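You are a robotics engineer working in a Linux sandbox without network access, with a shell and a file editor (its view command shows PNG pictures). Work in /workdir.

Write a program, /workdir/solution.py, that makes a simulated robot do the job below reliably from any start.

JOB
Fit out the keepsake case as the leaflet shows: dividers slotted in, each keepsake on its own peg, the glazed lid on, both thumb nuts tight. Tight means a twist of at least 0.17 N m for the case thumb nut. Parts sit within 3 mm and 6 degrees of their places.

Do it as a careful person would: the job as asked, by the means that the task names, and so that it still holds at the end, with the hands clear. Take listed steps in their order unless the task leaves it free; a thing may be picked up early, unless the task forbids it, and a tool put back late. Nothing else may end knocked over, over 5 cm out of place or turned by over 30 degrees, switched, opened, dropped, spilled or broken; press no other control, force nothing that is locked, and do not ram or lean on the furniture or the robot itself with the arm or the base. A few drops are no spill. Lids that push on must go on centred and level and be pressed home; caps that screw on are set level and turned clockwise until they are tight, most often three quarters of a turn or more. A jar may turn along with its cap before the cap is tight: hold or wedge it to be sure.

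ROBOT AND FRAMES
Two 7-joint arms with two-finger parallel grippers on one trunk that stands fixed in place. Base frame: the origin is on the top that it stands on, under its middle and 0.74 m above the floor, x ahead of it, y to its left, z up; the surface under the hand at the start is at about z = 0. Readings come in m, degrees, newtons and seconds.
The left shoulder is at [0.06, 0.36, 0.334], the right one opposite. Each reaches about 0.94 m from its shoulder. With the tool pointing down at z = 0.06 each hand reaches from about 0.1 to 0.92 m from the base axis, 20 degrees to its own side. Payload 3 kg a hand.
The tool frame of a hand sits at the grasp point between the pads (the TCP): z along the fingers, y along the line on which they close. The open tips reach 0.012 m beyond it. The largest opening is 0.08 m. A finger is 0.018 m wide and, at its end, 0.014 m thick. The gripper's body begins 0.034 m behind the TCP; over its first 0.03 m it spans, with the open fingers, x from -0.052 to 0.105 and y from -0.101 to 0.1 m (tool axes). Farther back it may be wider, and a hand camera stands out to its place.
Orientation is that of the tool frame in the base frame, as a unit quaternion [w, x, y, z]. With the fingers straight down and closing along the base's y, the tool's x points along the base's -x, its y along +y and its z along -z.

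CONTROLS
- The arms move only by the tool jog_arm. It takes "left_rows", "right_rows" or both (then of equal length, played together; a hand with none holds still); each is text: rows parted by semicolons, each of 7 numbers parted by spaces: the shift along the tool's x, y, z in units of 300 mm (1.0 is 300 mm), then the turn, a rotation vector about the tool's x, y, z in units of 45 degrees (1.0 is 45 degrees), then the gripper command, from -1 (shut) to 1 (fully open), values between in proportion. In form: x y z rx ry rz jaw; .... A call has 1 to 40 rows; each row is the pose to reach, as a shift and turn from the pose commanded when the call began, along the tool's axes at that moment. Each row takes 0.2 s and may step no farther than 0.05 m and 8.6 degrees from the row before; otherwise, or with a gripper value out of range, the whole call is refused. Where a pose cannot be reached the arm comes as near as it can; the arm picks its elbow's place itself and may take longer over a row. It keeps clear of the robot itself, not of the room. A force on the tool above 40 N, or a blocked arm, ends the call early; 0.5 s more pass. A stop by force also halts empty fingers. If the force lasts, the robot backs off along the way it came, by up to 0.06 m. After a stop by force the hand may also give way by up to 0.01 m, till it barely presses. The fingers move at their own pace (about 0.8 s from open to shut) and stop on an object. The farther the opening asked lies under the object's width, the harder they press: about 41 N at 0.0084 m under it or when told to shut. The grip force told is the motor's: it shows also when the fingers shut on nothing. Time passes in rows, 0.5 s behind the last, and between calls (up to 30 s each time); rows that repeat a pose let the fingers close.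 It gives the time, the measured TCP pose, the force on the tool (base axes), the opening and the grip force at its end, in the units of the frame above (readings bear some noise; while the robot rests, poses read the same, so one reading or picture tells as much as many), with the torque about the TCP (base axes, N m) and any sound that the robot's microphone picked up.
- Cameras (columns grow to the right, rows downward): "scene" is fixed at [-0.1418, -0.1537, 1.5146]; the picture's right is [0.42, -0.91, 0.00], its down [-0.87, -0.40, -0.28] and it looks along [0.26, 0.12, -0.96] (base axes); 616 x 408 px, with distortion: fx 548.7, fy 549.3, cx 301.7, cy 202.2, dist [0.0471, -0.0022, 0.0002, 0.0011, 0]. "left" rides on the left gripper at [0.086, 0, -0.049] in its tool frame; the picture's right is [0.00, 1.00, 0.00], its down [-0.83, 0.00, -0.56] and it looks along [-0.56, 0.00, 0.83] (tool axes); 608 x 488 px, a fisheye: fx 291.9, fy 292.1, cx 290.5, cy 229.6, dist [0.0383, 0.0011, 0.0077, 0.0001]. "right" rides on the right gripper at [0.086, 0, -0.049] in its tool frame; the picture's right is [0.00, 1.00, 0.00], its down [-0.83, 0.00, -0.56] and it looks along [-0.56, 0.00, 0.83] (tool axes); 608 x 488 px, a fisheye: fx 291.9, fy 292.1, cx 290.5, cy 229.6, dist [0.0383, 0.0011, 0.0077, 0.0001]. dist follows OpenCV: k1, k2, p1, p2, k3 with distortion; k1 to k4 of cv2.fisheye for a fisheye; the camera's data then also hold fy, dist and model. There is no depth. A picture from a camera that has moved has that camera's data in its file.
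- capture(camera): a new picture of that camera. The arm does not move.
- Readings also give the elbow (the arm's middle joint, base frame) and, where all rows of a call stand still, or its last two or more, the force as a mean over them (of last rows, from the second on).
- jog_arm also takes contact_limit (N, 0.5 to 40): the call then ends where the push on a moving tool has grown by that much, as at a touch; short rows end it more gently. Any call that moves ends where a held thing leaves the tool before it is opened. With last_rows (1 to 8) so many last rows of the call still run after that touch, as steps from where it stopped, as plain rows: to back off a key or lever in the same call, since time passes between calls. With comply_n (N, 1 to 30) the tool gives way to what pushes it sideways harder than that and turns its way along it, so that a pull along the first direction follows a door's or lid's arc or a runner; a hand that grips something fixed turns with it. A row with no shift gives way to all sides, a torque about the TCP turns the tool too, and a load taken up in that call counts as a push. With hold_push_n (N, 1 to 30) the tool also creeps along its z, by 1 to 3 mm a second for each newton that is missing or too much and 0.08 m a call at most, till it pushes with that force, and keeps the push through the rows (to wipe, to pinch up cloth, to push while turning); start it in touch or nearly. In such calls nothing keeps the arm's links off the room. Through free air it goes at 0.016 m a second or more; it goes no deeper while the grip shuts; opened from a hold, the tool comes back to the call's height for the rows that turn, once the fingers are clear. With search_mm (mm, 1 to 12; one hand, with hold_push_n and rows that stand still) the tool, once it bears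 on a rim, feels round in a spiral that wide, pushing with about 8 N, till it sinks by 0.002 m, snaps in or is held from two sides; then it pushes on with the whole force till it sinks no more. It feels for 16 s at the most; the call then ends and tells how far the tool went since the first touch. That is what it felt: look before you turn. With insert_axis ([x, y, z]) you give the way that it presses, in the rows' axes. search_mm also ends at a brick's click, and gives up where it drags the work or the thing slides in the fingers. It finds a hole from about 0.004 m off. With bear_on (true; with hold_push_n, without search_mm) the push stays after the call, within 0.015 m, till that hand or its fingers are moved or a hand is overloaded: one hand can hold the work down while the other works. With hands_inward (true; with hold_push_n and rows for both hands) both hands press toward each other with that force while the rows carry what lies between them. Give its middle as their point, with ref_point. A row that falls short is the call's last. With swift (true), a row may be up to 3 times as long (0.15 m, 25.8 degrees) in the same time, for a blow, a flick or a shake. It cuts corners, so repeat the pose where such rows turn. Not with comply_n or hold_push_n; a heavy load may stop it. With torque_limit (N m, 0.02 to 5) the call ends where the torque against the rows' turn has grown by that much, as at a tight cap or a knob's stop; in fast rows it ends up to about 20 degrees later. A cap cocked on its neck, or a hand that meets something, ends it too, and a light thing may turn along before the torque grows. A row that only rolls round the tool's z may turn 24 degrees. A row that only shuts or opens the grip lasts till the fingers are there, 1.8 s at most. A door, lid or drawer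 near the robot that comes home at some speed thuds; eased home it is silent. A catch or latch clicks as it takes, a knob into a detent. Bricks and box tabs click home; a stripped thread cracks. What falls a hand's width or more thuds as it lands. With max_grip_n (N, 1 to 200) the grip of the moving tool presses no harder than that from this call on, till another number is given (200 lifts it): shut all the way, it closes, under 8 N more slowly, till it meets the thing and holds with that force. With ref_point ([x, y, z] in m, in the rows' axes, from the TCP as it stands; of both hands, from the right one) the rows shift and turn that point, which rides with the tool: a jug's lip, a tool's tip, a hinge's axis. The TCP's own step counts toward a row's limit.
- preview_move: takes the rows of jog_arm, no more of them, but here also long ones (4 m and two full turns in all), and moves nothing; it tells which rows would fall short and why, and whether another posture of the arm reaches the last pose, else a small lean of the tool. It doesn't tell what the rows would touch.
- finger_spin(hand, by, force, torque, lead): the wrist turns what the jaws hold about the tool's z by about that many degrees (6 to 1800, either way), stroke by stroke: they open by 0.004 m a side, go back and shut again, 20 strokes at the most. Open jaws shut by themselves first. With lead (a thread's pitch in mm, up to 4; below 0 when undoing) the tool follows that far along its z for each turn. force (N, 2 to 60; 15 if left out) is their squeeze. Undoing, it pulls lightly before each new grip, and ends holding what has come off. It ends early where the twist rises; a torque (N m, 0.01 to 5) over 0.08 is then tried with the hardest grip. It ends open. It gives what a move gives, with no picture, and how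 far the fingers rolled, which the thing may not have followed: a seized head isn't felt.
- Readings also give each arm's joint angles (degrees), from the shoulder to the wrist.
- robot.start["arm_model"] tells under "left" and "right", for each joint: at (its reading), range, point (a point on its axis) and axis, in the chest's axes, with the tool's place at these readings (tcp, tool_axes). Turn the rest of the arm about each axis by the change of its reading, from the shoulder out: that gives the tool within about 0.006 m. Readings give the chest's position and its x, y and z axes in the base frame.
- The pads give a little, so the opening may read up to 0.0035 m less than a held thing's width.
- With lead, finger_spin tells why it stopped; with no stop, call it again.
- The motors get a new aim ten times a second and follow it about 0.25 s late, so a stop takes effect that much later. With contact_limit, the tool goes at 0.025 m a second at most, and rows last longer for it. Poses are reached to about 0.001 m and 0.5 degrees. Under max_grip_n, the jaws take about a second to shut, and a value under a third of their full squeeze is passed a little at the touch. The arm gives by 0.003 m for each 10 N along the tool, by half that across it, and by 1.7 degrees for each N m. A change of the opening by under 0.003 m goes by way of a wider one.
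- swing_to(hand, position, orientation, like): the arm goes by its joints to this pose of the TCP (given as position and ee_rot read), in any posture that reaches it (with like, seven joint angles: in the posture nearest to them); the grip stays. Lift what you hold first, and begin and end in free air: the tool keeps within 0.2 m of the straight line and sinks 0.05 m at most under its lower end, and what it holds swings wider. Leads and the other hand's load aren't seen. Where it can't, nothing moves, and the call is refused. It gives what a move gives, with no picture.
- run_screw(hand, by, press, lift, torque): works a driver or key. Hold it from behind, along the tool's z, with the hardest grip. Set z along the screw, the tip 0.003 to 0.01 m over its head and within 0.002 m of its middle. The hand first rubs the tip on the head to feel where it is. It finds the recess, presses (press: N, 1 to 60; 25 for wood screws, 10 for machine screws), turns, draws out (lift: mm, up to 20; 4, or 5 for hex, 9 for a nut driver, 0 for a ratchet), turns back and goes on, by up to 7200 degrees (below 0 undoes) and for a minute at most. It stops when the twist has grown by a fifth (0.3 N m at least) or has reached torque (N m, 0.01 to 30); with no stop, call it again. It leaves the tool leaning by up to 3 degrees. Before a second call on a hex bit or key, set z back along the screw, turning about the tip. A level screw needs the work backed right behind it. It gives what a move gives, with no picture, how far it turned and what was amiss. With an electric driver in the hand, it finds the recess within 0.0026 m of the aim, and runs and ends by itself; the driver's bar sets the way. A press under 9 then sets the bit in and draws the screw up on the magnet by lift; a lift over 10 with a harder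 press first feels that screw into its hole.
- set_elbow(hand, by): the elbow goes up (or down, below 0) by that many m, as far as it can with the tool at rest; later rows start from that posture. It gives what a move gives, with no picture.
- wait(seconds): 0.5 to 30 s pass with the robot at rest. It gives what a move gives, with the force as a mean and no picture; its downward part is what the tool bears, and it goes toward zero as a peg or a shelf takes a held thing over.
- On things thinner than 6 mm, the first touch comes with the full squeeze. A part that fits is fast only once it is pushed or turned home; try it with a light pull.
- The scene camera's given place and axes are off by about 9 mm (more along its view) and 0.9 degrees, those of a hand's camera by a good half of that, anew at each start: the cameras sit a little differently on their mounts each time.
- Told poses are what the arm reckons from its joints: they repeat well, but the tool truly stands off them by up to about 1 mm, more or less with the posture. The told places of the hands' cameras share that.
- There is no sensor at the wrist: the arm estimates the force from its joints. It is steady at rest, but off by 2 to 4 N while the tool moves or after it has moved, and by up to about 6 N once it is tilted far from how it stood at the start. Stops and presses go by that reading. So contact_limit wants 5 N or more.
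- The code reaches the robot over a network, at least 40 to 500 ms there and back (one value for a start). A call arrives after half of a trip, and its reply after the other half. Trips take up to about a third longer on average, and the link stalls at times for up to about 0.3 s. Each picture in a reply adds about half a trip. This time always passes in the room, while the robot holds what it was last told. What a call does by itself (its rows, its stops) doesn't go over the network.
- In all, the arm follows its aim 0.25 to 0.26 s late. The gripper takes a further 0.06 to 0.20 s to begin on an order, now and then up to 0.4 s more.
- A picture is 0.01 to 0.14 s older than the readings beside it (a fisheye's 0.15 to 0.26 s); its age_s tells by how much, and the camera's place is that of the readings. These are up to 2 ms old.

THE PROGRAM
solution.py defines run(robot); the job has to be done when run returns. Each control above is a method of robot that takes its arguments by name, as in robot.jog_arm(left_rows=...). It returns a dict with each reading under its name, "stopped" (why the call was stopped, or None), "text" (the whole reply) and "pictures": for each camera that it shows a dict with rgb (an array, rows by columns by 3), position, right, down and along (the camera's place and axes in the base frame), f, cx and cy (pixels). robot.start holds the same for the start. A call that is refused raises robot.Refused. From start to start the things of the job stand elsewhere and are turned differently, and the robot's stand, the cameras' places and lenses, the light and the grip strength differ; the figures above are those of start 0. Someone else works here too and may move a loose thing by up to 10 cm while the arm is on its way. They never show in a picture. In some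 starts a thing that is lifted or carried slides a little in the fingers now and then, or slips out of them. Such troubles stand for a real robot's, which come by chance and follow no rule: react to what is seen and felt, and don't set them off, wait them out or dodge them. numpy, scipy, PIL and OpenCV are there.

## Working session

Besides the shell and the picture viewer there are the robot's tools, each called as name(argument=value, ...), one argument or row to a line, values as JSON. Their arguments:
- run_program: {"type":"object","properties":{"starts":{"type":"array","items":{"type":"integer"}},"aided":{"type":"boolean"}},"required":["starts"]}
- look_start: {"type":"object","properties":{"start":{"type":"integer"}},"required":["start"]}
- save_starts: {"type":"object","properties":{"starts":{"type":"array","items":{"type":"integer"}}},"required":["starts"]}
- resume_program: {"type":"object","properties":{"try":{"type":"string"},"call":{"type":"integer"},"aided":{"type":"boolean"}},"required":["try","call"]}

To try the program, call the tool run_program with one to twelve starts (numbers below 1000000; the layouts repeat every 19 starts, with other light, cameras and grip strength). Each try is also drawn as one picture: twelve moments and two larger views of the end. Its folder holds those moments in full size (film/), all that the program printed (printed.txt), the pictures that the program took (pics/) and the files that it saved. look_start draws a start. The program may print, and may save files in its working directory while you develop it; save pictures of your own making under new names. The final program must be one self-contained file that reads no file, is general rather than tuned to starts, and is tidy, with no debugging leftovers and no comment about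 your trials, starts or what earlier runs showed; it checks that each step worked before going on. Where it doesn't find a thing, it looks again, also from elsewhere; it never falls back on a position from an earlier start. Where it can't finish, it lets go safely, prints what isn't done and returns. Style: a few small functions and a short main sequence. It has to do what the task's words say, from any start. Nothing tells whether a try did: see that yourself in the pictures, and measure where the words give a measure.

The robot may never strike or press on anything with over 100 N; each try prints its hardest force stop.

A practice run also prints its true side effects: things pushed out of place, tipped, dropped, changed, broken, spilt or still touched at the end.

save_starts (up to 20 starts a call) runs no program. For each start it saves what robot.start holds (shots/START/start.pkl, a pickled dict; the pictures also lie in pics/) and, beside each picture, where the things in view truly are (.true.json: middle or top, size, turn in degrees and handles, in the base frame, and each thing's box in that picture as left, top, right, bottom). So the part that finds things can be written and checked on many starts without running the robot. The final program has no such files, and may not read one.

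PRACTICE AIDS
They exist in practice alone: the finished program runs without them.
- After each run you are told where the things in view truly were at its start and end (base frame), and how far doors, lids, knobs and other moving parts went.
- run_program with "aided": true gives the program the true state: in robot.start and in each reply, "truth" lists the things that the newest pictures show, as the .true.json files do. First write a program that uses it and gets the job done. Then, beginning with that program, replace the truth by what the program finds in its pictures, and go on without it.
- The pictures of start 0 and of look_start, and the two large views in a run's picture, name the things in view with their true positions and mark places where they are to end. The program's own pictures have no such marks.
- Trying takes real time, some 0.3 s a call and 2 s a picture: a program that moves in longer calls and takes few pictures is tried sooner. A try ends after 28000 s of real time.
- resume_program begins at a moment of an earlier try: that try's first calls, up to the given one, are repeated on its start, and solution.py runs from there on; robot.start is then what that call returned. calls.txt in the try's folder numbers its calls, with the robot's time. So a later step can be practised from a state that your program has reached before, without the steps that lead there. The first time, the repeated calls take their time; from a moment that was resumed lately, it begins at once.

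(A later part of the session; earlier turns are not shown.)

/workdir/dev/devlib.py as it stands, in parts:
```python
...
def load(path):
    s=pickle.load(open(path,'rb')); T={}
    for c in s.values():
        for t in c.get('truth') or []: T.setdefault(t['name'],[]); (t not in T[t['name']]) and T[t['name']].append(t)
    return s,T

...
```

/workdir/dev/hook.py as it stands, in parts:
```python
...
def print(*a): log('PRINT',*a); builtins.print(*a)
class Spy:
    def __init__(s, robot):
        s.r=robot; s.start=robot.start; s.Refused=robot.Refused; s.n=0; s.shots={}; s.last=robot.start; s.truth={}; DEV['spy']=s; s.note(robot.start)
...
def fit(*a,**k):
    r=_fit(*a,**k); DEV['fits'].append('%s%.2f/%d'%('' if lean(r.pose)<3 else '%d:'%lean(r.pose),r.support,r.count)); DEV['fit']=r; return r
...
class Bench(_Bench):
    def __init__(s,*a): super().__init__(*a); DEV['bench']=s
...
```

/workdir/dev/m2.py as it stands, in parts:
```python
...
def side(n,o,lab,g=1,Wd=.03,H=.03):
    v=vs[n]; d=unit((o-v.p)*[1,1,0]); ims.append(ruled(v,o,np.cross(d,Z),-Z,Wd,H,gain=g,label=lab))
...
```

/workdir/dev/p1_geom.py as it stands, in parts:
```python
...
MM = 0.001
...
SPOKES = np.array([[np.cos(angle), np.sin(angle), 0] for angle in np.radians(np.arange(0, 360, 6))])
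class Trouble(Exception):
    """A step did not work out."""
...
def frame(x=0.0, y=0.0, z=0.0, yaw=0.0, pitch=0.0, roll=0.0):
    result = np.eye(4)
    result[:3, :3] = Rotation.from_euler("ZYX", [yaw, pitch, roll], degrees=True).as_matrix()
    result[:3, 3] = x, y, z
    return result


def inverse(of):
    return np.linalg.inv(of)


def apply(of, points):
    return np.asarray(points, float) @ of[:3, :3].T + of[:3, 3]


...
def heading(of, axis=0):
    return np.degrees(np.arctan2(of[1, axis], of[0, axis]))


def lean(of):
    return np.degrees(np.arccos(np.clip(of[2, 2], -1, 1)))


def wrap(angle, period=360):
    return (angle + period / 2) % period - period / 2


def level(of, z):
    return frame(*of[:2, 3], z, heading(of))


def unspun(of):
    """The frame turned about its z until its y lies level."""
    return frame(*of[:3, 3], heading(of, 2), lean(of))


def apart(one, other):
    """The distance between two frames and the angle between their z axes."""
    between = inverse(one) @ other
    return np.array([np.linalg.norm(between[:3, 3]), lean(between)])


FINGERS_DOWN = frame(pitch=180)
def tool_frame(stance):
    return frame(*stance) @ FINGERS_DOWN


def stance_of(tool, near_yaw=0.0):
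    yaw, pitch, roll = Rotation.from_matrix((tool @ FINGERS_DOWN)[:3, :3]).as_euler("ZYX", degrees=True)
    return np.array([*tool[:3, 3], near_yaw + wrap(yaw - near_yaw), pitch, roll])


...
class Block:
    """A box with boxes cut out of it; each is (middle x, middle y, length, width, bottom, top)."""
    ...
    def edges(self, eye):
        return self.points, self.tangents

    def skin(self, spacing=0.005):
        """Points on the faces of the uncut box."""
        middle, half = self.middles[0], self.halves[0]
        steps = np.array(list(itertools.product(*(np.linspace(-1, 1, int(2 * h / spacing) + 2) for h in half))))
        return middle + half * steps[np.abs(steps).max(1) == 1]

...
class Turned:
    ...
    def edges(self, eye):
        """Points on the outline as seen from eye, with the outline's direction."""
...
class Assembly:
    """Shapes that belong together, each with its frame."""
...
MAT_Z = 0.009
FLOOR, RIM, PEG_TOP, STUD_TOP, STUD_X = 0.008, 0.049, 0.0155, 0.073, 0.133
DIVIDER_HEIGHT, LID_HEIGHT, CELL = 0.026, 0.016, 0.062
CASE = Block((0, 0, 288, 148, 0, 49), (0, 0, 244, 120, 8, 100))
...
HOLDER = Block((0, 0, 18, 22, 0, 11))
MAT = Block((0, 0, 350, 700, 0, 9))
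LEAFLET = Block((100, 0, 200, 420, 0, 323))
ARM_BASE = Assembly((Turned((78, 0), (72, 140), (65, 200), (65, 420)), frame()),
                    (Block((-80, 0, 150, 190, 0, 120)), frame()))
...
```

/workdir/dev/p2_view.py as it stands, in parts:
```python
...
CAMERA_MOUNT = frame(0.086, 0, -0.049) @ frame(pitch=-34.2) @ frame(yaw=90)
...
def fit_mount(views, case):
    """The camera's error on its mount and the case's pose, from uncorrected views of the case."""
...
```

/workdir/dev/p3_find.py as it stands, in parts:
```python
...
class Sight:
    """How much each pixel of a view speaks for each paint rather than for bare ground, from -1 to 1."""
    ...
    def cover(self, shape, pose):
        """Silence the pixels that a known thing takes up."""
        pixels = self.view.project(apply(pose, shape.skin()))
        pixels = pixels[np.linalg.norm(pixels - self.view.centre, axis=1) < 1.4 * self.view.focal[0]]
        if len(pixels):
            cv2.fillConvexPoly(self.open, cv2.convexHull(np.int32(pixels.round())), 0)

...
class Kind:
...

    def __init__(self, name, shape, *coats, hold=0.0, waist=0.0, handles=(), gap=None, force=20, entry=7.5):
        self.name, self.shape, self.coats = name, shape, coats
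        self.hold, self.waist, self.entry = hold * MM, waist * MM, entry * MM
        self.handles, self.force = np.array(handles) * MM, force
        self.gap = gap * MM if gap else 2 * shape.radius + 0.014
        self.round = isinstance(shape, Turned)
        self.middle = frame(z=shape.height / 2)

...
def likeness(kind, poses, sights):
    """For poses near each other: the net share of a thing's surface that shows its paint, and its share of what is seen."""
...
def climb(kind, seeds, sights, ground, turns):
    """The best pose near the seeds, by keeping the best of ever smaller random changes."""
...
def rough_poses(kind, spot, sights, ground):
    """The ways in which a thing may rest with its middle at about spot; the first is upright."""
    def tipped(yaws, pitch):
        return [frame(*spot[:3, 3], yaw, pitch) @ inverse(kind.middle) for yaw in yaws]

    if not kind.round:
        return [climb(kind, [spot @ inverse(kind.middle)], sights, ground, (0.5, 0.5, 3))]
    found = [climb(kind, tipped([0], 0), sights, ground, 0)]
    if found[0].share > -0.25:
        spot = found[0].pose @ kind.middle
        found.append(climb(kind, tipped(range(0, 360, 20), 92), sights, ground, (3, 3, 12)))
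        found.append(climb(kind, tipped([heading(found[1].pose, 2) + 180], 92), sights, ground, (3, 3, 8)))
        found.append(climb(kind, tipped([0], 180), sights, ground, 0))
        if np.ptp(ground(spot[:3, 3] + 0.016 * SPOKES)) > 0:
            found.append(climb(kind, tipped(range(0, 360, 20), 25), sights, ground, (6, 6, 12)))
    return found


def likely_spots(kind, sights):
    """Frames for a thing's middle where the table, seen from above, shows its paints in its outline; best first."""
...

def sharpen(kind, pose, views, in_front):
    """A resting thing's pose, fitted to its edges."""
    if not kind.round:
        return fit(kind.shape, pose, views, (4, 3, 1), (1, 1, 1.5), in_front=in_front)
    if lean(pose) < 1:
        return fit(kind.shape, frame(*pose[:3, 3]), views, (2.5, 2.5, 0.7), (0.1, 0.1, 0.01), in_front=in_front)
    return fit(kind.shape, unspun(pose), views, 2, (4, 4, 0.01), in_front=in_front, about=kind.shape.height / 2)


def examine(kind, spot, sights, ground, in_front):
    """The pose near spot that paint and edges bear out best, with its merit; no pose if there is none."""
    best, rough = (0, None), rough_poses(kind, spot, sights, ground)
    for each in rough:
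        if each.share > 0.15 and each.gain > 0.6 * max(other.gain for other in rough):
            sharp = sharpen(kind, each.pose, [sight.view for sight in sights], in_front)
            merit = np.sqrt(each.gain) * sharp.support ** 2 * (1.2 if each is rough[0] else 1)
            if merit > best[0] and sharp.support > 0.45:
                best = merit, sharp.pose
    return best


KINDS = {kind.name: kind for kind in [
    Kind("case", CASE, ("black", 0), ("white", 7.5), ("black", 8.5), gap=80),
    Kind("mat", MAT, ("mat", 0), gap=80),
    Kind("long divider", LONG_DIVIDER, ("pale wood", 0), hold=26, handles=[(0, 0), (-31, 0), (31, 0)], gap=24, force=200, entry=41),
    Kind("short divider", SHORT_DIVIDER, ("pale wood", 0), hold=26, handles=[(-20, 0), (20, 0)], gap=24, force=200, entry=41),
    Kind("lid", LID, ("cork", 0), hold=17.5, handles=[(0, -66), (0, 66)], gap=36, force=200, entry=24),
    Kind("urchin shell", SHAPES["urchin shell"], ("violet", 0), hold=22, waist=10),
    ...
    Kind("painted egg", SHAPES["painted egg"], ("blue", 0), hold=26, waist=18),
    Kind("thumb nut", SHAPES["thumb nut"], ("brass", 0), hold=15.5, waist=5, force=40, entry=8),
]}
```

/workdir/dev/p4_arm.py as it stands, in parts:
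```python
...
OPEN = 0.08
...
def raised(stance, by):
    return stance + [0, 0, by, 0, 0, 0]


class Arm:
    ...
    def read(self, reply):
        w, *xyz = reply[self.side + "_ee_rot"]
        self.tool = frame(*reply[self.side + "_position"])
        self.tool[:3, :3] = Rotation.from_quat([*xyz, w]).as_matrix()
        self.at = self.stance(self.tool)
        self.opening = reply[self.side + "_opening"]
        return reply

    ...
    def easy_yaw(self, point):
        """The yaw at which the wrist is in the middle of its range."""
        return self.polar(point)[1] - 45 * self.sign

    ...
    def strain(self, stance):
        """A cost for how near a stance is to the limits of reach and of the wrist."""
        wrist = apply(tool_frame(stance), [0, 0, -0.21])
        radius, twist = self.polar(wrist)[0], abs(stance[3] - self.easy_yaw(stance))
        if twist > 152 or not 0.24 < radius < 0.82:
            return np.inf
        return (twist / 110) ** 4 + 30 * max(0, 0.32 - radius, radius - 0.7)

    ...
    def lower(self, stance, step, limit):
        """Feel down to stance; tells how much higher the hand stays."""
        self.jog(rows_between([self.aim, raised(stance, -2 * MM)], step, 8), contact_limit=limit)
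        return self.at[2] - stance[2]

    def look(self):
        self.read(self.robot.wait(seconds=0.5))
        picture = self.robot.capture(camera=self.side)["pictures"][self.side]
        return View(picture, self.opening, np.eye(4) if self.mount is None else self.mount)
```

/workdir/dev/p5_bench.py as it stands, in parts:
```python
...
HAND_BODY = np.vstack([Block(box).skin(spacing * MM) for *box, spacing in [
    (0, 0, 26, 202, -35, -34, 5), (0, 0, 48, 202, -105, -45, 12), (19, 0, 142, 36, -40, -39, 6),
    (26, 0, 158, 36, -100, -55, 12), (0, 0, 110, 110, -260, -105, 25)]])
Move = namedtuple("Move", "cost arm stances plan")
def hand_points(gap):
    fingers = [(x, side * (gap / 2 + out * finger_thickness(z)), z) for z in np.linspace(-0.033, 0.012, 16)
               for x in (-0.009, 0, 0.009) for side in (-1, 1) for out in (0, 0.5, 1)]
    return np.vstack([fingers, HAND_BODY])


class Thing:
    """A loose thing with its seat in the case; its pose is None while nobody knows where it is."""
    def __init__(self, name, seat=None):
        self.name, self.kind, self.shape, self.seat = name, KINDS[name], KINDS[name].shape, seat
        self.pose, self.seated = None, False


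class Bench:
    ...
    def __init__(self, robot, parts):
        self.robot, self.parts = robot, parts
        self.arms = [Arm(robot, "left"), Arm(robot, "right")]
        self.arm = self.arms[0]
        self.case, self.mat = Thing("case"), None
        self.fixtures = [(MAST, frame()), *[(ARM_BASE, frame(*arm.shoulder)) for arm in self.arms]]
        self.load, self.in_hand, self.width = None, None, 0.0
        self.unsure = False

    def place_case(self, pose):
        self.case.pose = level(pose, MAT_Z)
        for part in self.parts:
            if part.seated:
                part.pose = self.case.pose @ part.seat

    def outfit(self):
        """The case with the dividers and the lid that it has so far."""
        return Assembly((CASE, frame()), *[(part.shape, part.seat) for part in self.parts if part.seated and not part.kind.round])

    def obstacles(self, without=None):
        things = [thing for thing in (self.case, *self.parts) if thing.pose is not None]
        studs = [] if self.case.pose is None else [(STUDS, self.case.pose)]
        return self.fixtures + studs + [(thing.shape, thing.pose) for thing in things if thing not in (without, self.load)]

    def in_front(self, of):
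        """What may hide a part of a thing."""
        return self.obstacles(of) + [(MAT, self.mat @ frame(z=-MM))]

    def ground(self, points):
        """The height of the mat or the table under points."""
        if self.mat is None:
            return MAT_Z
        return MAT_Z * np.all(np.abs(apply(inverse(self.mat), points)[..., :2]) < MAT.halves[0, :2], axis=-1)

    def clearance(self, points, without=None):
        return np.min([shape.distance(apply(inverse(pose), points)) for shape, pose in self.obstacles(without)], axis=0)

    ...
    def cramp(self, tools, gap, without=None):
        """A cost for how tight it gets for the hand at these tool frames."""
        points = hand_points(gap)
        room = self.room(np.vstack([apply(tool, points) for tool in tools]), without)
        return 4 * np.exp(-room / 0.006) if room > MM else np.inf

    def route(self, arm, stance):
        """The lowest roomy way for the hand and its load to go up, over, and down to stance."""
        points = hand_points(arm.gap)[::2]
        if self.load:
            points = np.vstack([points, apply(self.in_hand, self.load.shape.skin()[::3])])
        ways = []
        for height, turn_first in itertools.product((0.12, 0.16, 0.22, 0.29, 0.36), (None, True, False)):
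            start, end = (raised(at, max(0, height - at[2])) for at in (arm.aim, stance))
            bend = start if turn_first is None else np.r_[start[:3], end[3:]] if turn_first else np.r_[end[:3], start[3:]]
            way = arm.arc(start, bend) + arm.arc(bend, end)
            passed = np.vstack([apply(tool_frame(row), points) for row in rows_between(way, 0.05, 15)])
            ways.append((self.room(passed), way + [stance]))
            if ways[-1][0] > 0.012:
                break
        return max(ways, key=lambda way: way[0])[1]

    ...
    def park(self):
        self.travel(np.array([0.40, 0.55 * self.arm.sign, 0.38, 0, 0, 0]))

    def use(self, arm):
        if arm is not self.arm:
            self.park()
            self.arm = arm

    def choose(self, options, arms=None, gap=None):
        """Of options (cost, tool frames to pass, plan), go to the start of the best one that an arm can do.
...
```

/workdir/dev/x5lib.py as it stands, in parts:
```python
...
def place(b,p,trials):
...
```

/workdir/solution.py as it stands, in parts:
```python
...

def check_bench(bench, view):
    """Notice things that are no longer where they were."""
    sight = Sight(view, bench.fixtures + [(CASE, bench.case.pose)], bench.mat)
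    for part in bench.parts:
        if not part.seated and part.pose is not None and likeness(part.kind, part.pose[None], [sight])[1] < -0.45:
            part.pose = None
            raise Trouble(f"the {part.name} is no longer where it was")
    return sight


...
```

```bash
cd /workdir/dev; mkdir -p bak/017; cp p?_*.py hook.py bak/017/; python - <<'E'
def sub(f,a,b,n=1):
    s=open(f).read(); assert s.count(a)>=1,(f,a); open(f,'w').write(s.replace(a,b) if n==0 else s.replace(a,b,n))
sub('p1_geom.py','''        steps = np.array(list(itertools.product(*(np.linspace(-1, 1, int(2 * h / spacing) + 2) for h in half))))
''','''        steps = np.stack(np.meshgrid(*(np.linspace(-1, 1, int(2 * h / spacing) + 2) for h in half)), axis=-1).reshape(-1, 3)
''')
sub('p1_geom.py','''ARM_BASE = ''','''WALL = Block((272, 0, 200, 3000, 0, 900))
ARM_BASE = ''')
# finding
sub('p3_find.py','''def sharpen(kind, pose, views, in_front):
    """A resting thing's pose, fitted to its edges."""
    if not kind.round:
        return fit(kind.shape, pose, views, (4, 3, 1), (1, 1, 1.5), in_front=in_front)
    if lean(pose) < 1:
        return fit(kind.shape, frame(*pose[:3, 3]), views, (2.5, 2.5, 0.7), (0.1, 0.1, 0.01), in_front=in_front)
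    return fit(kind.shape, unspun(pose), views, 2, (4, 4, 0.01), in_front=in_front, about=kind.shape.height / 2)
''','''def sharpen(kind, pose, views, in_front):
    """A resting thing's pose, fitted to its edges."""
    if kind.round:
        shift, turn = ((2.5, 2.5, 0.4), (0.05, 0.05, 0.01)) if lean(pose) < 1 else (1.5, (3, 3, 0.01))
    else:
        shift, turn = (3, 3, 0.4), (0.05, 0.05, 1.5) if lean(pose) < 0.5 else (1, 1, 1.5)
    return fit(kind.shape, pose, views, shift, turn, in_front=in_front, about=kind.shape.height / 2)
''')
sub('p3_find.py','''        return [climb(kind, [spot @ inverse(kind.middle)], sights, ground, (0.5, 0.5, 3))]
''','''        uneven = np.ptp(ground(apply(spot, kind.shape.skin()))) > 0
        return [climb(kind, [spot @ inverse(kind.middle)], sights, ground, (0.5 * uneven, 0.5 * uneven, 3))]
''')
sub('p3_find.py','''            merit = np.sqrt(each.gain) * sharp.support ** 2 * (1.2 if each is rough[0] else 1)
''','''            merit = each.gain * each.share * sharp.support ** (4 if kind.round else 1) * (1.6 if each is rough[0] else 1)
''')
sub('p3_find.py','handles=[(0, 0), (-31, 0), (31, 0)]','handles=[(0, 0)]')
sub('p3_find.py','handles=[(-20, 0), (20, 0)]','handles=[(-17, 0), (17, 0)]')
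# bench
sub('p5_bench.py','''    (0, 0, 26, 202, -35, -34, 5), (0, 0, 48, 202, -105, -45, 12), (19, 0, 142, 36, -40, -39, 6),
    (26, 0, 158, 36, -100, -55, 12), (0, 0, 110, 110, -260, -105, 25)]])''','''    (0, 0, 30, 202, -36, -34, 5), (0, 0, 46, 202, -105, -44, 10), (-38, 0, 28, 32, -46, -45, 5), (84, 0, 24, 26, -45, -40, 5),
    (26, 0, 158, 36, -100, -55, 12), (0, 0, 110, 110, -300, -105, 25)]])''')
sub('p5_bench.py','self.pose, self.seated = None, False','self.pose, self.seated, self.doubtful = None, False, False')
sub('p5_bench.py','self.case, self.mat = Thing("case"), None','self.case, self.mat, self.walls = Thing("case"), None, []')
sub('p5_bench.py','for shape, pose in self.obstacles(without)], axis=0)','for shape, pose in self.obstacles(without) + self.walls], axis=0)')
sub('p5_bench.py','''    def route(self''','''    def hidden(self, part, tool):
        """Whether something stands between the camera and the part's foot."""
        return self.room(np.linspace((part.pose @ part.kind.middle)[:3, 3], (tool @ CAMERA_MOUNT)[:3, 3], 30), part) < 0.012

    def route(self''')
E
cat > p6_survey.py <<'E'


# ---------------------------------------------------------------- looking round

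LOOKOUTS = [
    {"left": [(0.44, 0.45, 0.30, 0, 25), (0.42, 0.15, 0.30, 0, 25), (0.30, 0.0, 0.30, -10, 35)],
     "right": [(0.49, -0.17, 0.30, 0, 25), (0.30, -0.08, 0.30, 10, 35), (0.30, 0.12, 0.30, 10, 35)]},
    {"left": [(0.36, 0.55, 0.24, 30, 25), (0.52, 0.48, 0.24, 0, 0), (0.42, 0.22, 0.22, -30, 25), (0.20, 0.08, 0.22, -80, 15)],
     "right": [(0.54, -0.28, 0.22, 45, 0), (0.40, -0.30, 0.22, 0, 25), (0.42, 0.0, 0.22, 30, 25), (0.20, -0.08, 0.22, 80, 15)]},
]


def look_from(bench, stances):
    views = []
    for tool in map(tool_frame, stances):
        try:
            bench.choose([(bench.cramp([tool], OPEN), [tool], None)], gap=OPEN)
            views.append(bench.arm.look())
        except Trouble as trouble:
            print("No look from there:", trouble)
    return views


def search(bench, thing, sights):
    """Look for a thing all over the table; its pose becomes None if it is not to be seen."""
    kind, thing.pose = thing.kind, None
    free = (spot for spot in likely_spots(kind, sights) if not kind.round or bench.room(spot[None, :3, 3]) > 4 * MM)
    found = [examine(kind, spot, sights, bench.ground, bench.obstacles()) for spot in itertools.islice(free, 4)]
    thing.pose = max(found, key=lambda each: each[0])[1]
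    thing.doubtful = thing.pose is not None and kind.round and lean(thing.pose) > 1


def calibrate(bench, views):
    """Learn how the working arm's camera sits on its mount, from pictures of the case."""
    arm, kind, case = bench.arm, bench.case.kind, bench.case.pose
    if case is None:
        sights = [Sight(view, bench.fixtures) for view in views]
        rough = [rough_poses(kind, spot, sights, bench.ground)[0] for spot in itertools.islice(likely_spots(kind, sights), 3)]
        case = level(max(rough, key=lambda each: each.gain).pose, MAT_Z)
    (x, y), side = case[:2, 3], -arm.sign
    stances = [(x + 0.04, y, 0.2, 0, 15), (x + 0.01, y, 0.11, 0, 10), (x, y + side * 0.045, 0.12, side * 90),
               (x - 0.02, y, 0.11, side * 180)]
    arm.mount, case = fit_mount(look_from(bench, stances), case)
    bench.place_case(case @ frame(yaw=180 * (np.sin(np.radians(heading(case))) > 0)))
    for view in views:
        view.camera = view.told @ arm.mount


def find_mat(bench, views):
    """Find the mat, and with it the leaflet and the wall behind it."""
    kind, sights = KINDS["mat"], [Sight(view, bench.obstacles()) for view in views]
    rough, = rough_poses(kind, next(likely_spots(kind, sights)), sights, lambda points: 0)
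    bench.mat = fit(MAT, level(rough.pose, 0), views, (8, 8, 0.1), (0.01, 0.01, 2), (12, 4, 1), bench.obstacles()).pose
    behind = frame(*bench.mat[:2, 3], 0, wrap(heading(bench.mat), 180)) @ frame(0.1855)
    bench.fixtures.append((LEAFLET, behind @ frame(z=0.005, pitch=30)))
    bench.walls.append((WALL, behind))


def make_out(bench, views):
    """Find the case, and all loose parts that do not show where they were."""
    if bench.mat is None:
        find_mat(bench, views)
    sights = [Sight(view, bench.fixtures, bench.mat) for view in views]
    case = fit(bench.outfit(), bench.case.pose, views, (3, 3, 0.5), (0.1, 0.1, 1))
    if case.support < 0.5:
        search(bench, bench.case, sights)
        case = case._replace(pose=case.pose if bench.case.pose is None else bench.case.pose)
    bench.place_case(case.pose)
    for part in bench.parts:
        if part.pose is not None and not part.seated and likeness(part.kind, part.pose[None], sights)[1] < 0.3:
            part.pose = None
    for sight, (shape, pose) in itertools.product(sights, bench.obstacles()[len(bench.fixtures):]):
        sight.cover(shape, pose)
    for part in sorted((part for part in bench.parts if part.pose is None), key=lambda part: part.kind.round):
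        search(bench, part, sights)
        for sight in sights if part.pose is not None else ():
            sight.cover(part.shape, part.pose)


def survey(bench):
    """Look over the table with both hands; if something is missing, look from elsewhere and begin afresh."""
    views, bench.unsure = [], False
    for lookouts in LOOKOUTS:
        for part in bench.parts if views else ():
            part.pose = part.pose if part.seated else None
        for arm in sorted(bench.arms, key=lambda arm: arm is not bench.arm):
            bench.use(arm)
            seen = look_from(bench, lookouts[arm.side])
            if arm.mount is None:
                calibrate(bench, seen)
            views += seen
        make_out(bench, views)
        if all(part.pose is not None for part in bench.parts):
            return


def note_holders(bench):
    """The dividers stand in little blocks that stay behind."""
    for part in bench.parts:
        if "divider" in part.name and part.pose is not None:
            bench.fixtures += [(HOLDER, part.pose @ frame(side * 0.72 * part.shape.halves[0, 0])) for side in (-1, 1)]


def viewpoints(bench, part, views):
    """Places from which to look at a part, the cheaper the more they differ from those of the views so far."""
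    for yaw, pitch in itertools.product(range(0, 360, 30), (-15, 0, 20)):
        tool = tool_frame([*(part.pose @ part.kind.middle)[:3, 3], yaw, pitch]) @ frame(z=-0.07 if part.kind.round else -0.14)
        alike = sum(max(0, 1 - apart(tool @ CAMERA_MOUNT, view.told)[0] / 0.16) for view in views)
        yield bench.cramp([tool], OPEN) + 4 * bench.hidden(part, tool) + 6 * alike + abs(pitch) / 60, [tool], None


def look_closer(bench, part):
    """Look from three sides at where a part was, and find anew where and how it rests."""
    views, before = [], part.pose @ part.kind.middle
    for arms in (dict.fromkeys(bench.arms, 0), None, None):
        bench.choose(viewpoints(bench, part, views), arms, OPEN)
        views.append(bench.arm.look())
    search(bench, part, [Sight(view, bench.obstacles(part), bench.mat) for view in views])
    part.doubtful = part.doubtful and apart(before, part.pose @ part.kind.middle)[0] > 0.03


def locate(bench, part):
    """Make sure where and how a part rests."""
    for _ in range(4):
        if part.pose is None or bench.unsure:
            survey(bench)
        if part.pose is not None and part.doubtful:
            look_closer(bench, part)
        if part.pose is not None and not part.doubtful:
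            return
    raise Trouble("it is nowhere to be seen")
E
cat > p7_steps.py <<'E'


# ---------------------------------------------------------------- taking a part

APPROACH = 0.11


def upright_grips(kind):
    """Tool frames, in the part's frame, from which it can go straight into the case."""
    if kind.round:
        return [frame(z=kind.hold, yaw=yaw) @ FINGERS_DOWN for yaw in range(0, 360, 15)]
    return [frame(x, y, kind.hold, yaw) @ FINGERS_DOWN for x, y in kind.handles for yaw in (0, 180)]


def slanted_grips(part):
    """Tool frames for a keepsake or nut that lies on its side or stands in a tight place."""
    yaws = heading(inverse(part.pose), 2) + np.arange(0, 360, 15 if lean(part.pose) % 170 < 45 else 180)
    for yaw, slant, shift, back in itertools.product(yaws, range(-177, 180, 3), (0, 4 * MM), (3 * MM, 7 * MM)):
        yield frame(z=part.kind.waist + shift, yaw=yaw, pitch=slant) @ FINGERS_DOWN @ frame(z=-back)


def set_down_pose(kind, in_hand):
    """The cost and the tool frame for setting a held thing down at the origin: standing if can be, else lying."""
    best, hand, skin = (np.inf, None), hand_points(kind.gap), apply(in_hand, kind.shape.skin())
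    for tool, pitch in PITCHED:
        points, tilt = apply(tool, skin), lean(tool @ in_hand)
        cost = abs(pitch) / 50 + (tilt / 6 if tilt < 16 else 9 + abs(tilt - 90) / 10)
        if cost < best[0] and apply(tool, hand)[:, 2].min() > points[:, 2].min() + 3 * MM:
            best = cost, frame(*-points.mean(0)[:2], -points[:, 2].min()) @ tool
    return best


PITCHED = [(tool_frame([0, 0, 0, 0, pitch]), pitch) for pitch in sorted(range(-45, 66, 3), key=abs)]


def grip_options(bench, part, grips, upright):
    for grip in grips:
        tool = part.pose @ grip
        _, pitch, roll = stance_of(tool)[3:]
        if -40 < pitch < 60 and abs(roll) < 12 and tool[2, 2] < 0:
            tools = [tool @ frame(z=-back) for back in (APPROACH, 0.06, 0.04, 0.02, 0)]
            cost = bench.cramp(tools, part.kind.gap, part) + abs(pitch) / 50 + abs(roll) / 6
            if cost < np.inf:
                cost += 2 * bench.hidden(part, tool) + (0 if upright else set_down_pose(part.kind, inverse(grip))[0])
                yield cost, tools[::4], grip


def approach(bench, part):
    """Bring a hand to a short way from the part. Returns its grip, and whether that lets it put the part in."""
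    seat = bench.case.pose @ part.seat
    far = {arm: min(8, arm.strain(np.r_[seat[:3, 3], arm.easy_yaw(seat[:3, 3]), 0, 0])) for arm in bench.arms}
    try:
        move = bench.choose(grip_options(bench, part, upright_grips(part.kind), True), far, part.kind.gap)
        return move.plan, far[move.arm] < 8
    except Trouble:
        if not part.kind.round:
            raise
    options = grip_options(bench, part, slanted_grips(part), False)
    return bench.choose(options, dict.fromkeys(bench.arms, 0), part.kind.gap).plan, False


def check_bench(bench, view):
    """Notice things that are no longer where they were."""
    sight = Sight(view, bench.fixtures + [(CASE, bench.case.pose)], bench.mat)
    for part in bench.parts:
        if not part.seated and part.pose is not None and likeness(part.kind, part.pose[None], [sight])[1] < -0.45:
            part.doubtful = True
            raise Trouble(f"the {part.name} is no longer where it was")


def close_in(bench, part, grip):
    """Bring the fingers round the part in steps, keeping it in sight."""
    arm, before, views = bench.arm, part.pose, []
    for back, options in ((0.04, {}), (0, {"contact_limit": 10}), (0, {"contact_limit": 10})):
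        views.append(arm.look())
        check_bench(bench, views[-1])
        pose = sharpen(part.kind, before, views, bench.in_front(part)).pose
        if fit(part.shape, pose, views[-1:], 0.5, 0.2, (1,), bench.in_front(part)).support < 0.3:
            raise Trouble("it is not where it was")
        part.pose = pose
        arm.move(arm.stance(pose @ grip @ frame(z=-back)), step=0.02, **options)


def take(bench, part):
    """Grip and lift a part. Tells whether it can go into the case in this grip."""
    grip, direct = approach(bench, part)
    close_in(bench, part, grip)
    arm = bench.arm
    in_hand = inverse(arm.tool) @ part.pose
    arm.grip(0, part.kind.force)
    arm.grip(0, part.kind.force)
    if arm.opening < 1.5 * MM:
        arm.grip(part.kind.gap)
        raise Trouble("the fingers shut on nothing")
    bench.load, bench.width = part, arm.opening
    bench.in_hand = frame(y=-(in_hand @ grip)[1, 3]) @ in_hand
    part.pose = None
    arm.move(raised(arm.aim, 0.02), step=0.005)
    return direct


# ---------------------------------------------------------------- putting it down or in

def look_at_load(bench):
    """Find how the load sits in the fingers: as before, unless a slide or a turn suits the picture far better."""
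    view, kind = bench.arm.look(), bench.load.kind
    held = Assembly((kind.shape, bench.in_hand))
    shift, turn = ((0.15, 0.05, 0.2), (0.3, 0.3, 0.01)) if kind.round else ((1, 0.5, 0.15), (0.3, 0.1, 0.5))
    found = fit(held, view.tool, [view], shift, turn, (6, 3, 1))
    slipped = max((fit(held, view.tool @ frame(z=slide, pitch=pitch), [view], (0.7, 0.4, 1.5), (2, 3, 0.5), (10, 4, 1))
                   for slide, pitch in ((0, 0), (6 * MM, 0), (0, -8), (0, 8), (0, -18), (0, 18))), key=lambda each: each.support)
    if slipped.support > found.support + 0.15:
        found = slipped
    if found.support < 0.4:
        raise Trouble("it does not show in the fingers as it should")
    bench.in_hand = inverse(view.tool) @ found.pose @ bench.in_hand
    return view


def let_go(bench):
    """Open the fingers a little and draw them back."""
    arm = bench.arm
    arm.grip(arm.opening + (3.5 * MM if bench.load and bench.load.kind.round else 0.012))
    bench.load = None
    for back, step in ((0.02, 0.005), (0.045, 0.02)):
        arm.move(arm.stance(tool_frame(arm.aim) @ frame(z=-back)), step=step)


def free_spots(bench, count=10):
    """Flat places with the most room about them."""
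    spots = np.array([(x, y, 0.02) for x in np.arange(0.2, 0.5, 0.02) for y in np.arange(-0.24, 0.4, 0.02)])
    spots = spots[np.ptp(bench.ground(spots[:, None] + 0.035 * SPOKES), axis=1) == 0]
    merit = np.minimum(bench.clearance(spots), 0.08) - 0.1 * np.abs(spots[:, 1])
    return [frame(x, y, bench.ground(np.array([x, y, 0]))) for x, y, _ in spots[np.argsort(-merit)[:count * 4:4]]]


def set_down(bench):
    """Put the load on a free spot, upright if the grip allows, to take it anew."""
    part, arm = bench.load, bench.arm
    tool = set_down_pose(part.kind, bench.in_hand)[1]
    options = []
    for spot, yaw in itertools.product(free_spots(bench), range(0, 360, 30)):
        down = spot @ frame(yaw=yaw) @ tool
        tools = [frame(z=0.04) @ down, down, down @ frame(z=-0.065)]
        room = bench.clearance(apply(down @ bench.in_hand, part.shape.skin())).min()
        options.append((bench.cramp(tools, part.kind.gap) + (np.inf if room < 0.01 else 0), tools, None))
    stance = bench.choose(options).stances[1]
    arm.move(raised(stance, 0.01), step=0.015, contact_limit=8)
    arm.lower(raised(stance, -2 * MM), MM, 6)
    part.pose, part.doubtful = arm.tool @ bench.in_hand, True
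    let_go(bench)


def seat_options(bench, part):
    """Ways to hold the part in its seat, by the room that they leave for the hand; a low keepsake may lean a little."""
    kind, hand = part.kind, hand_points(bench.arm.opening + 1.5 * MM)
    unturned = frame(yaw=-heading(FINGERS_DOWN @ bench.in_hand)) if kind.round else np.eye(4)
    leans = (0, -2.5, 2.5, -5, 5) if kind.role == "keepsake" and kind.hold < 0.028 else (0,)
    for yaw, roll in itertools.product(range(0, 360, 15) if kind.round else (0, 180), leans):
        seat = part.seat @ frame(yaw=yaw) @ frame(z=0.006, roll=roll) @ frame(z=-0.006) @ unturned
        tool = bench.case.pose @ seat @ inverse(bench.in_hand)
        room = bench.room(np.vstack([apply(frame(z=over) @ tool, hand) for over in (1.5 * MM, 0.012)]))
        if room > -2 * MM:
            yield 1.5 * max(0, 3 - room / MM) + abs(roll) / 10, [frame(z=kind.hover) @ tool, tool], seat


def take_aim(bench, part):
    """Hover over the seat and look at both the part and the case; returns the stance that seats it."""
    arm = bench.arm
    for _ in range(3):
        before = bench.in_hand
        seat = bench.choose(seat_options(bench, part)).plan
        view = look_at_load(bench)
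        hiding = [(part.shape, view.tool @ bench.in_hand)] + [(each.shape, each.pose) for each in bench.parts if each.seated and each.kind.round]
        case = fit(bench.outfit(), bench.case.pose, [view], (2.5, 2.5, 0.7), (0.15, 0.15, 0.7), (12, 4, 1), hiding)
        if case.support < 0.5:
            bench.unsure = True
            raise Trouble("the case is not where it was")
        bench.place_case(case.pose)
        if np.all(apart(before, bench.in_hand) < (3 * MM, 4)):
            break
    return arm.stance(case.pose @ seat @ inverse(bench.in_hand) @ inverse(view.tool) @ arm.tool)


def goes_in(bench, kind, goal):
    """Lower the load from just over its seat, and tell whether it got there."""
    arm, before = bench.arm, bench.in_hand
    arm.move(raised(goal, kind.entry + 4 * MM), step=0.01, contact_limit=10)
    if kind.round:
        return arm.lower(goal, MM, 7) < (kind.entry + 2 * MM if kind.role == "nut" else 4.5 * MM)
    if kind.role == "divider":
        # An end that catches on the rim turns the divider in the fingers before much force shows.
        if arm.lower(raised(goal, kind.entry - 7 * MM), 1.4 * MM, 8) > 2 * MM:
            return False
        look_at_load(bench)
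        if apart(before, bench.in_hand)[1] > 4:
            return False
    return arm.lower(goal, 1.4 * MM, 12) < 3.5 * MM


def insert(bench, part):
    """Lower the part into its seat; where it catches, lift it, take aim again and try a little to one side."""
    for _ in range(5):
        goal = take_aim(bench, part)
        if part.misses > 1:
            goal[:2] += (1.6 * MM if part.kind.round else 0.7 * MM) * SPOKES[part.misses * 23 % 60, :2]
        if goes_in(bench, part.kind, goal):
            return
        part.misses += 1
        bench.arm.move(raised(goal, part.kind.hover), step=0.005)
    raise Trouble("it does not go in")


def check_seat(bench, part):
    """Look whether the part sits in its seat."""
    arm = bench.arm
    arm.grip(0.05)
    view, seat = arm.look(), bench.case.pose @ part.seat
    found = fit(part.shape, seat, [view], 1, (1.5, 1.5, 0.01) if part.kind.round else 0.3, (4, 1), bench.obstacles(part))
    if found.support < 0.4 or np.any(apart(seat, found.pose) > (3 * MM, 6)):
        raise Trouble("it does not sit in its place")
    part.seated, part.pose = True, seat


# ---------------------------------------------------------------- the thumb nuts

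TWIST = 0.26


def tighten(bench, part):
    """Spin the nut down its stud until the twist is reached."""
    arm, seat = bench.arm, bench.case.pose @ part.seat
    nut, bench.load = arm.tool @ bench.in_hand, None
    for by in (360, 1080, 1080, 1080, 1080):
        reply = arm.read(bench.robot.finger_spin(hand=arm.side, by=by, force=20, torque=TWIST, lead=1.0))
        arm.aim, arm.gap = arm.at, arm.opening
        guess = frame(*arm.at[:2], max(seat[2, 3], nut[2, 3] - reply["fingers rolled"] / 360 * MM))
        found = fit(part.shape, guess, [arm.look()], (1.5, 1.5, 1), (0.1, 0.1, 0.01))
        if found.support < 0.5:
            raise Trouble("it did not take the thread")
        nut = found.pose
        if reply["fingers rolled"] < by - 1 and nut[2, 3] < seat[2, 3] + 2 * MM:
            bench.place_case(frame(*(nut - seat)[:3, 3]) @ bench.case.pose)
            return
        arm.move(np.r_[nut[:2, 3], nut[2, 3] + part.kind.hold, arm.aim[3], 0, 0])
    raise Trouble("it does not come tight")


# ---------------------------------------------------------------- the job

def leaflet_parts():
    """The parts in the leaflet's order, with their seats; the case's x runs to the right, its y to the back."""
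    keepsakes = ["urchin shell", "pine cone", "thread reel", "table bell",
                 "bottle cork", "chess pawn", "toy lighthouse", "painted egg"]
    return [Thing("long divider", frame(z=FLOOR)),
            *[Thing("short divider", frame(x, 0, FLOOR, 90)) for x in (-CELL, CELL, 0)],
            *[Thing(name, frame((n % 4 - 1.5) * CELL, (0.5 - n // 4) * CELL, FLOOR)) for n, name in enumerate(keepsakes)],
            Thing("lid", frame(z=RIM)),
            *[Thing("thumb nut", frame(x, 0, RIM + LID_HEIGHT)) for x in (STUD_X, -STUD_X)]]


def free_hand(bench):
    """After trouble: set down what the hand still holds, and back away."""
    arm = bench.arm
    arm.read(bench.robot.wait(seconds=0.5))
    try:
        if bench.load and arm.opening > max(0.6 * bench.width, 0.8 * MM):
            arm.move(raised(arm.aim, 0.03), step=0.005)
            return set_down(bench)
        bench.load = None
        arm.move(arm.stance(tool_frame(arm.aim) @ frame(z=-0.04)), step=0.01)
    except Trouble as trouble:
        print("The hand does not come free:", trouble)
        bench.unsure = True


def install(bench, part):
    """Get one part into its place, looking for it again and trying anew after any trouble."""
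    for _ in range(8):
        try:
            if bench.load:
                set_down(bench)
            locate(bench, part)
            if not take(bench, part):
                look_at_load(bench)
                continue
            insert(bench, part)
            if part.kind.role == "nut":
                tighten(bench, part)
            let_go(bench)
            return check_seat(bench, part)
        except Trouble as trouble:
            print(f"{part.name}: {trouble}")
            part.doubtful = True
            bench.unsure |= any(other.doubtful and other.gone for other in bench.parts)
            free_hand(bench)
    raise Trouble(f"the {part.name} could not be put in its place")


def run(robot):
    bench = Bench(robot, leaflet_parts())
    try:
        for bench.arm in bench.arms:
            bench.arm.move(raised(bench.arm.aim, max(0, 0.37 - bench.arm.aim[2])))
            bench.park()
        survey(bench)
        note_holders(bench)
        for part in bench.parts:
            install(bench, part)
        bench.park()
        print("The case is fitted out.")
    except (Trouble, robot.Refused) as trouble:
        print(f"Stopped: {trouble}. Not done:", ", ".join(part.name for part in bench.parts if not part.seated))
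E
python - <<'E'
def sub(f,a,b,n=1):
    s=open(f).read(); assert s.count(a)>=1,(f,a); open(f,'w').write(s.replace(a,b) if n==0 else s.replace(a,b,n))
sub('p7_steps.py','''            bench.unsure |= any(other.doubtful and other.gone for other in bench.parts)
''','')
sub('p7_steps.py','''def check_bench(bench, view):''','''def check_bench(bench, view, wanted):''')
sub('p7_steps.py','''            part.doubtful = True
            raise Trouble(f"the {part.name} is no longer''','''            part.pose, bench.unsure = (part.pose, False) if part is wanted else (None, True)
            raise Trouble(f"the {part.name} is no longer''')
sub('p7_steps.py','check_bench(bench, views[-1])','check_bench(bench, views[-1], part)')
sub('p5_bench.py','self.pose, self.seated, self.doubtful = None, False, False','self.pose, self.seated, self.doubtful, self.misses = None, False, False, 0')
sub('p3_find.py','''    def __init__(self, name, shape, *coats, hold=0.0, waist=0.0, handles=(), gap=None, force=20, entry=7.5):
        self.name, self.shape, self.coats = name, shape, coats
        self.hold, self.waist, self.entry = hold * MM, waist * MM, entry * MM
''','''    def __init__(self, name, shape, *coats, role="keepsake", hold=0.0, waist=0.0, handles=(), gap=None, force=20, entry=7.5):
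        self.name, self.shape, self.coats, self.role = name, shape, coats, role
        self.hold, self.waist, self.entry = hold * MM, waist * MM, entry * MM
        self.hover = self.entry + (0.042 if role == "keepsake" else 0.009)
''')
s=open('p3_find.py').read()
s=s.replace('("black", 8.5), gap=80','("black", 8.5), role="ground", gap=80').replace('("mat", 0), gap=80','("mat", 0), role="ground", gap=80').replace('("pale wood", 0), hold=26','("pale wood", 0), role="divider", hold=26').replace('("cork", 0), hold=17.5','("cork", 0), role="lid", hold=17.5').replace('("brass", 0), hold=15.5','("brass", 0), role="nut", hold=15.5')
open('p3_find.py','w').write(s)
E
grep -n "unspun\|tidied" p?_*.py
```

```text
p1_geom.py:62:def unspun(of):
```

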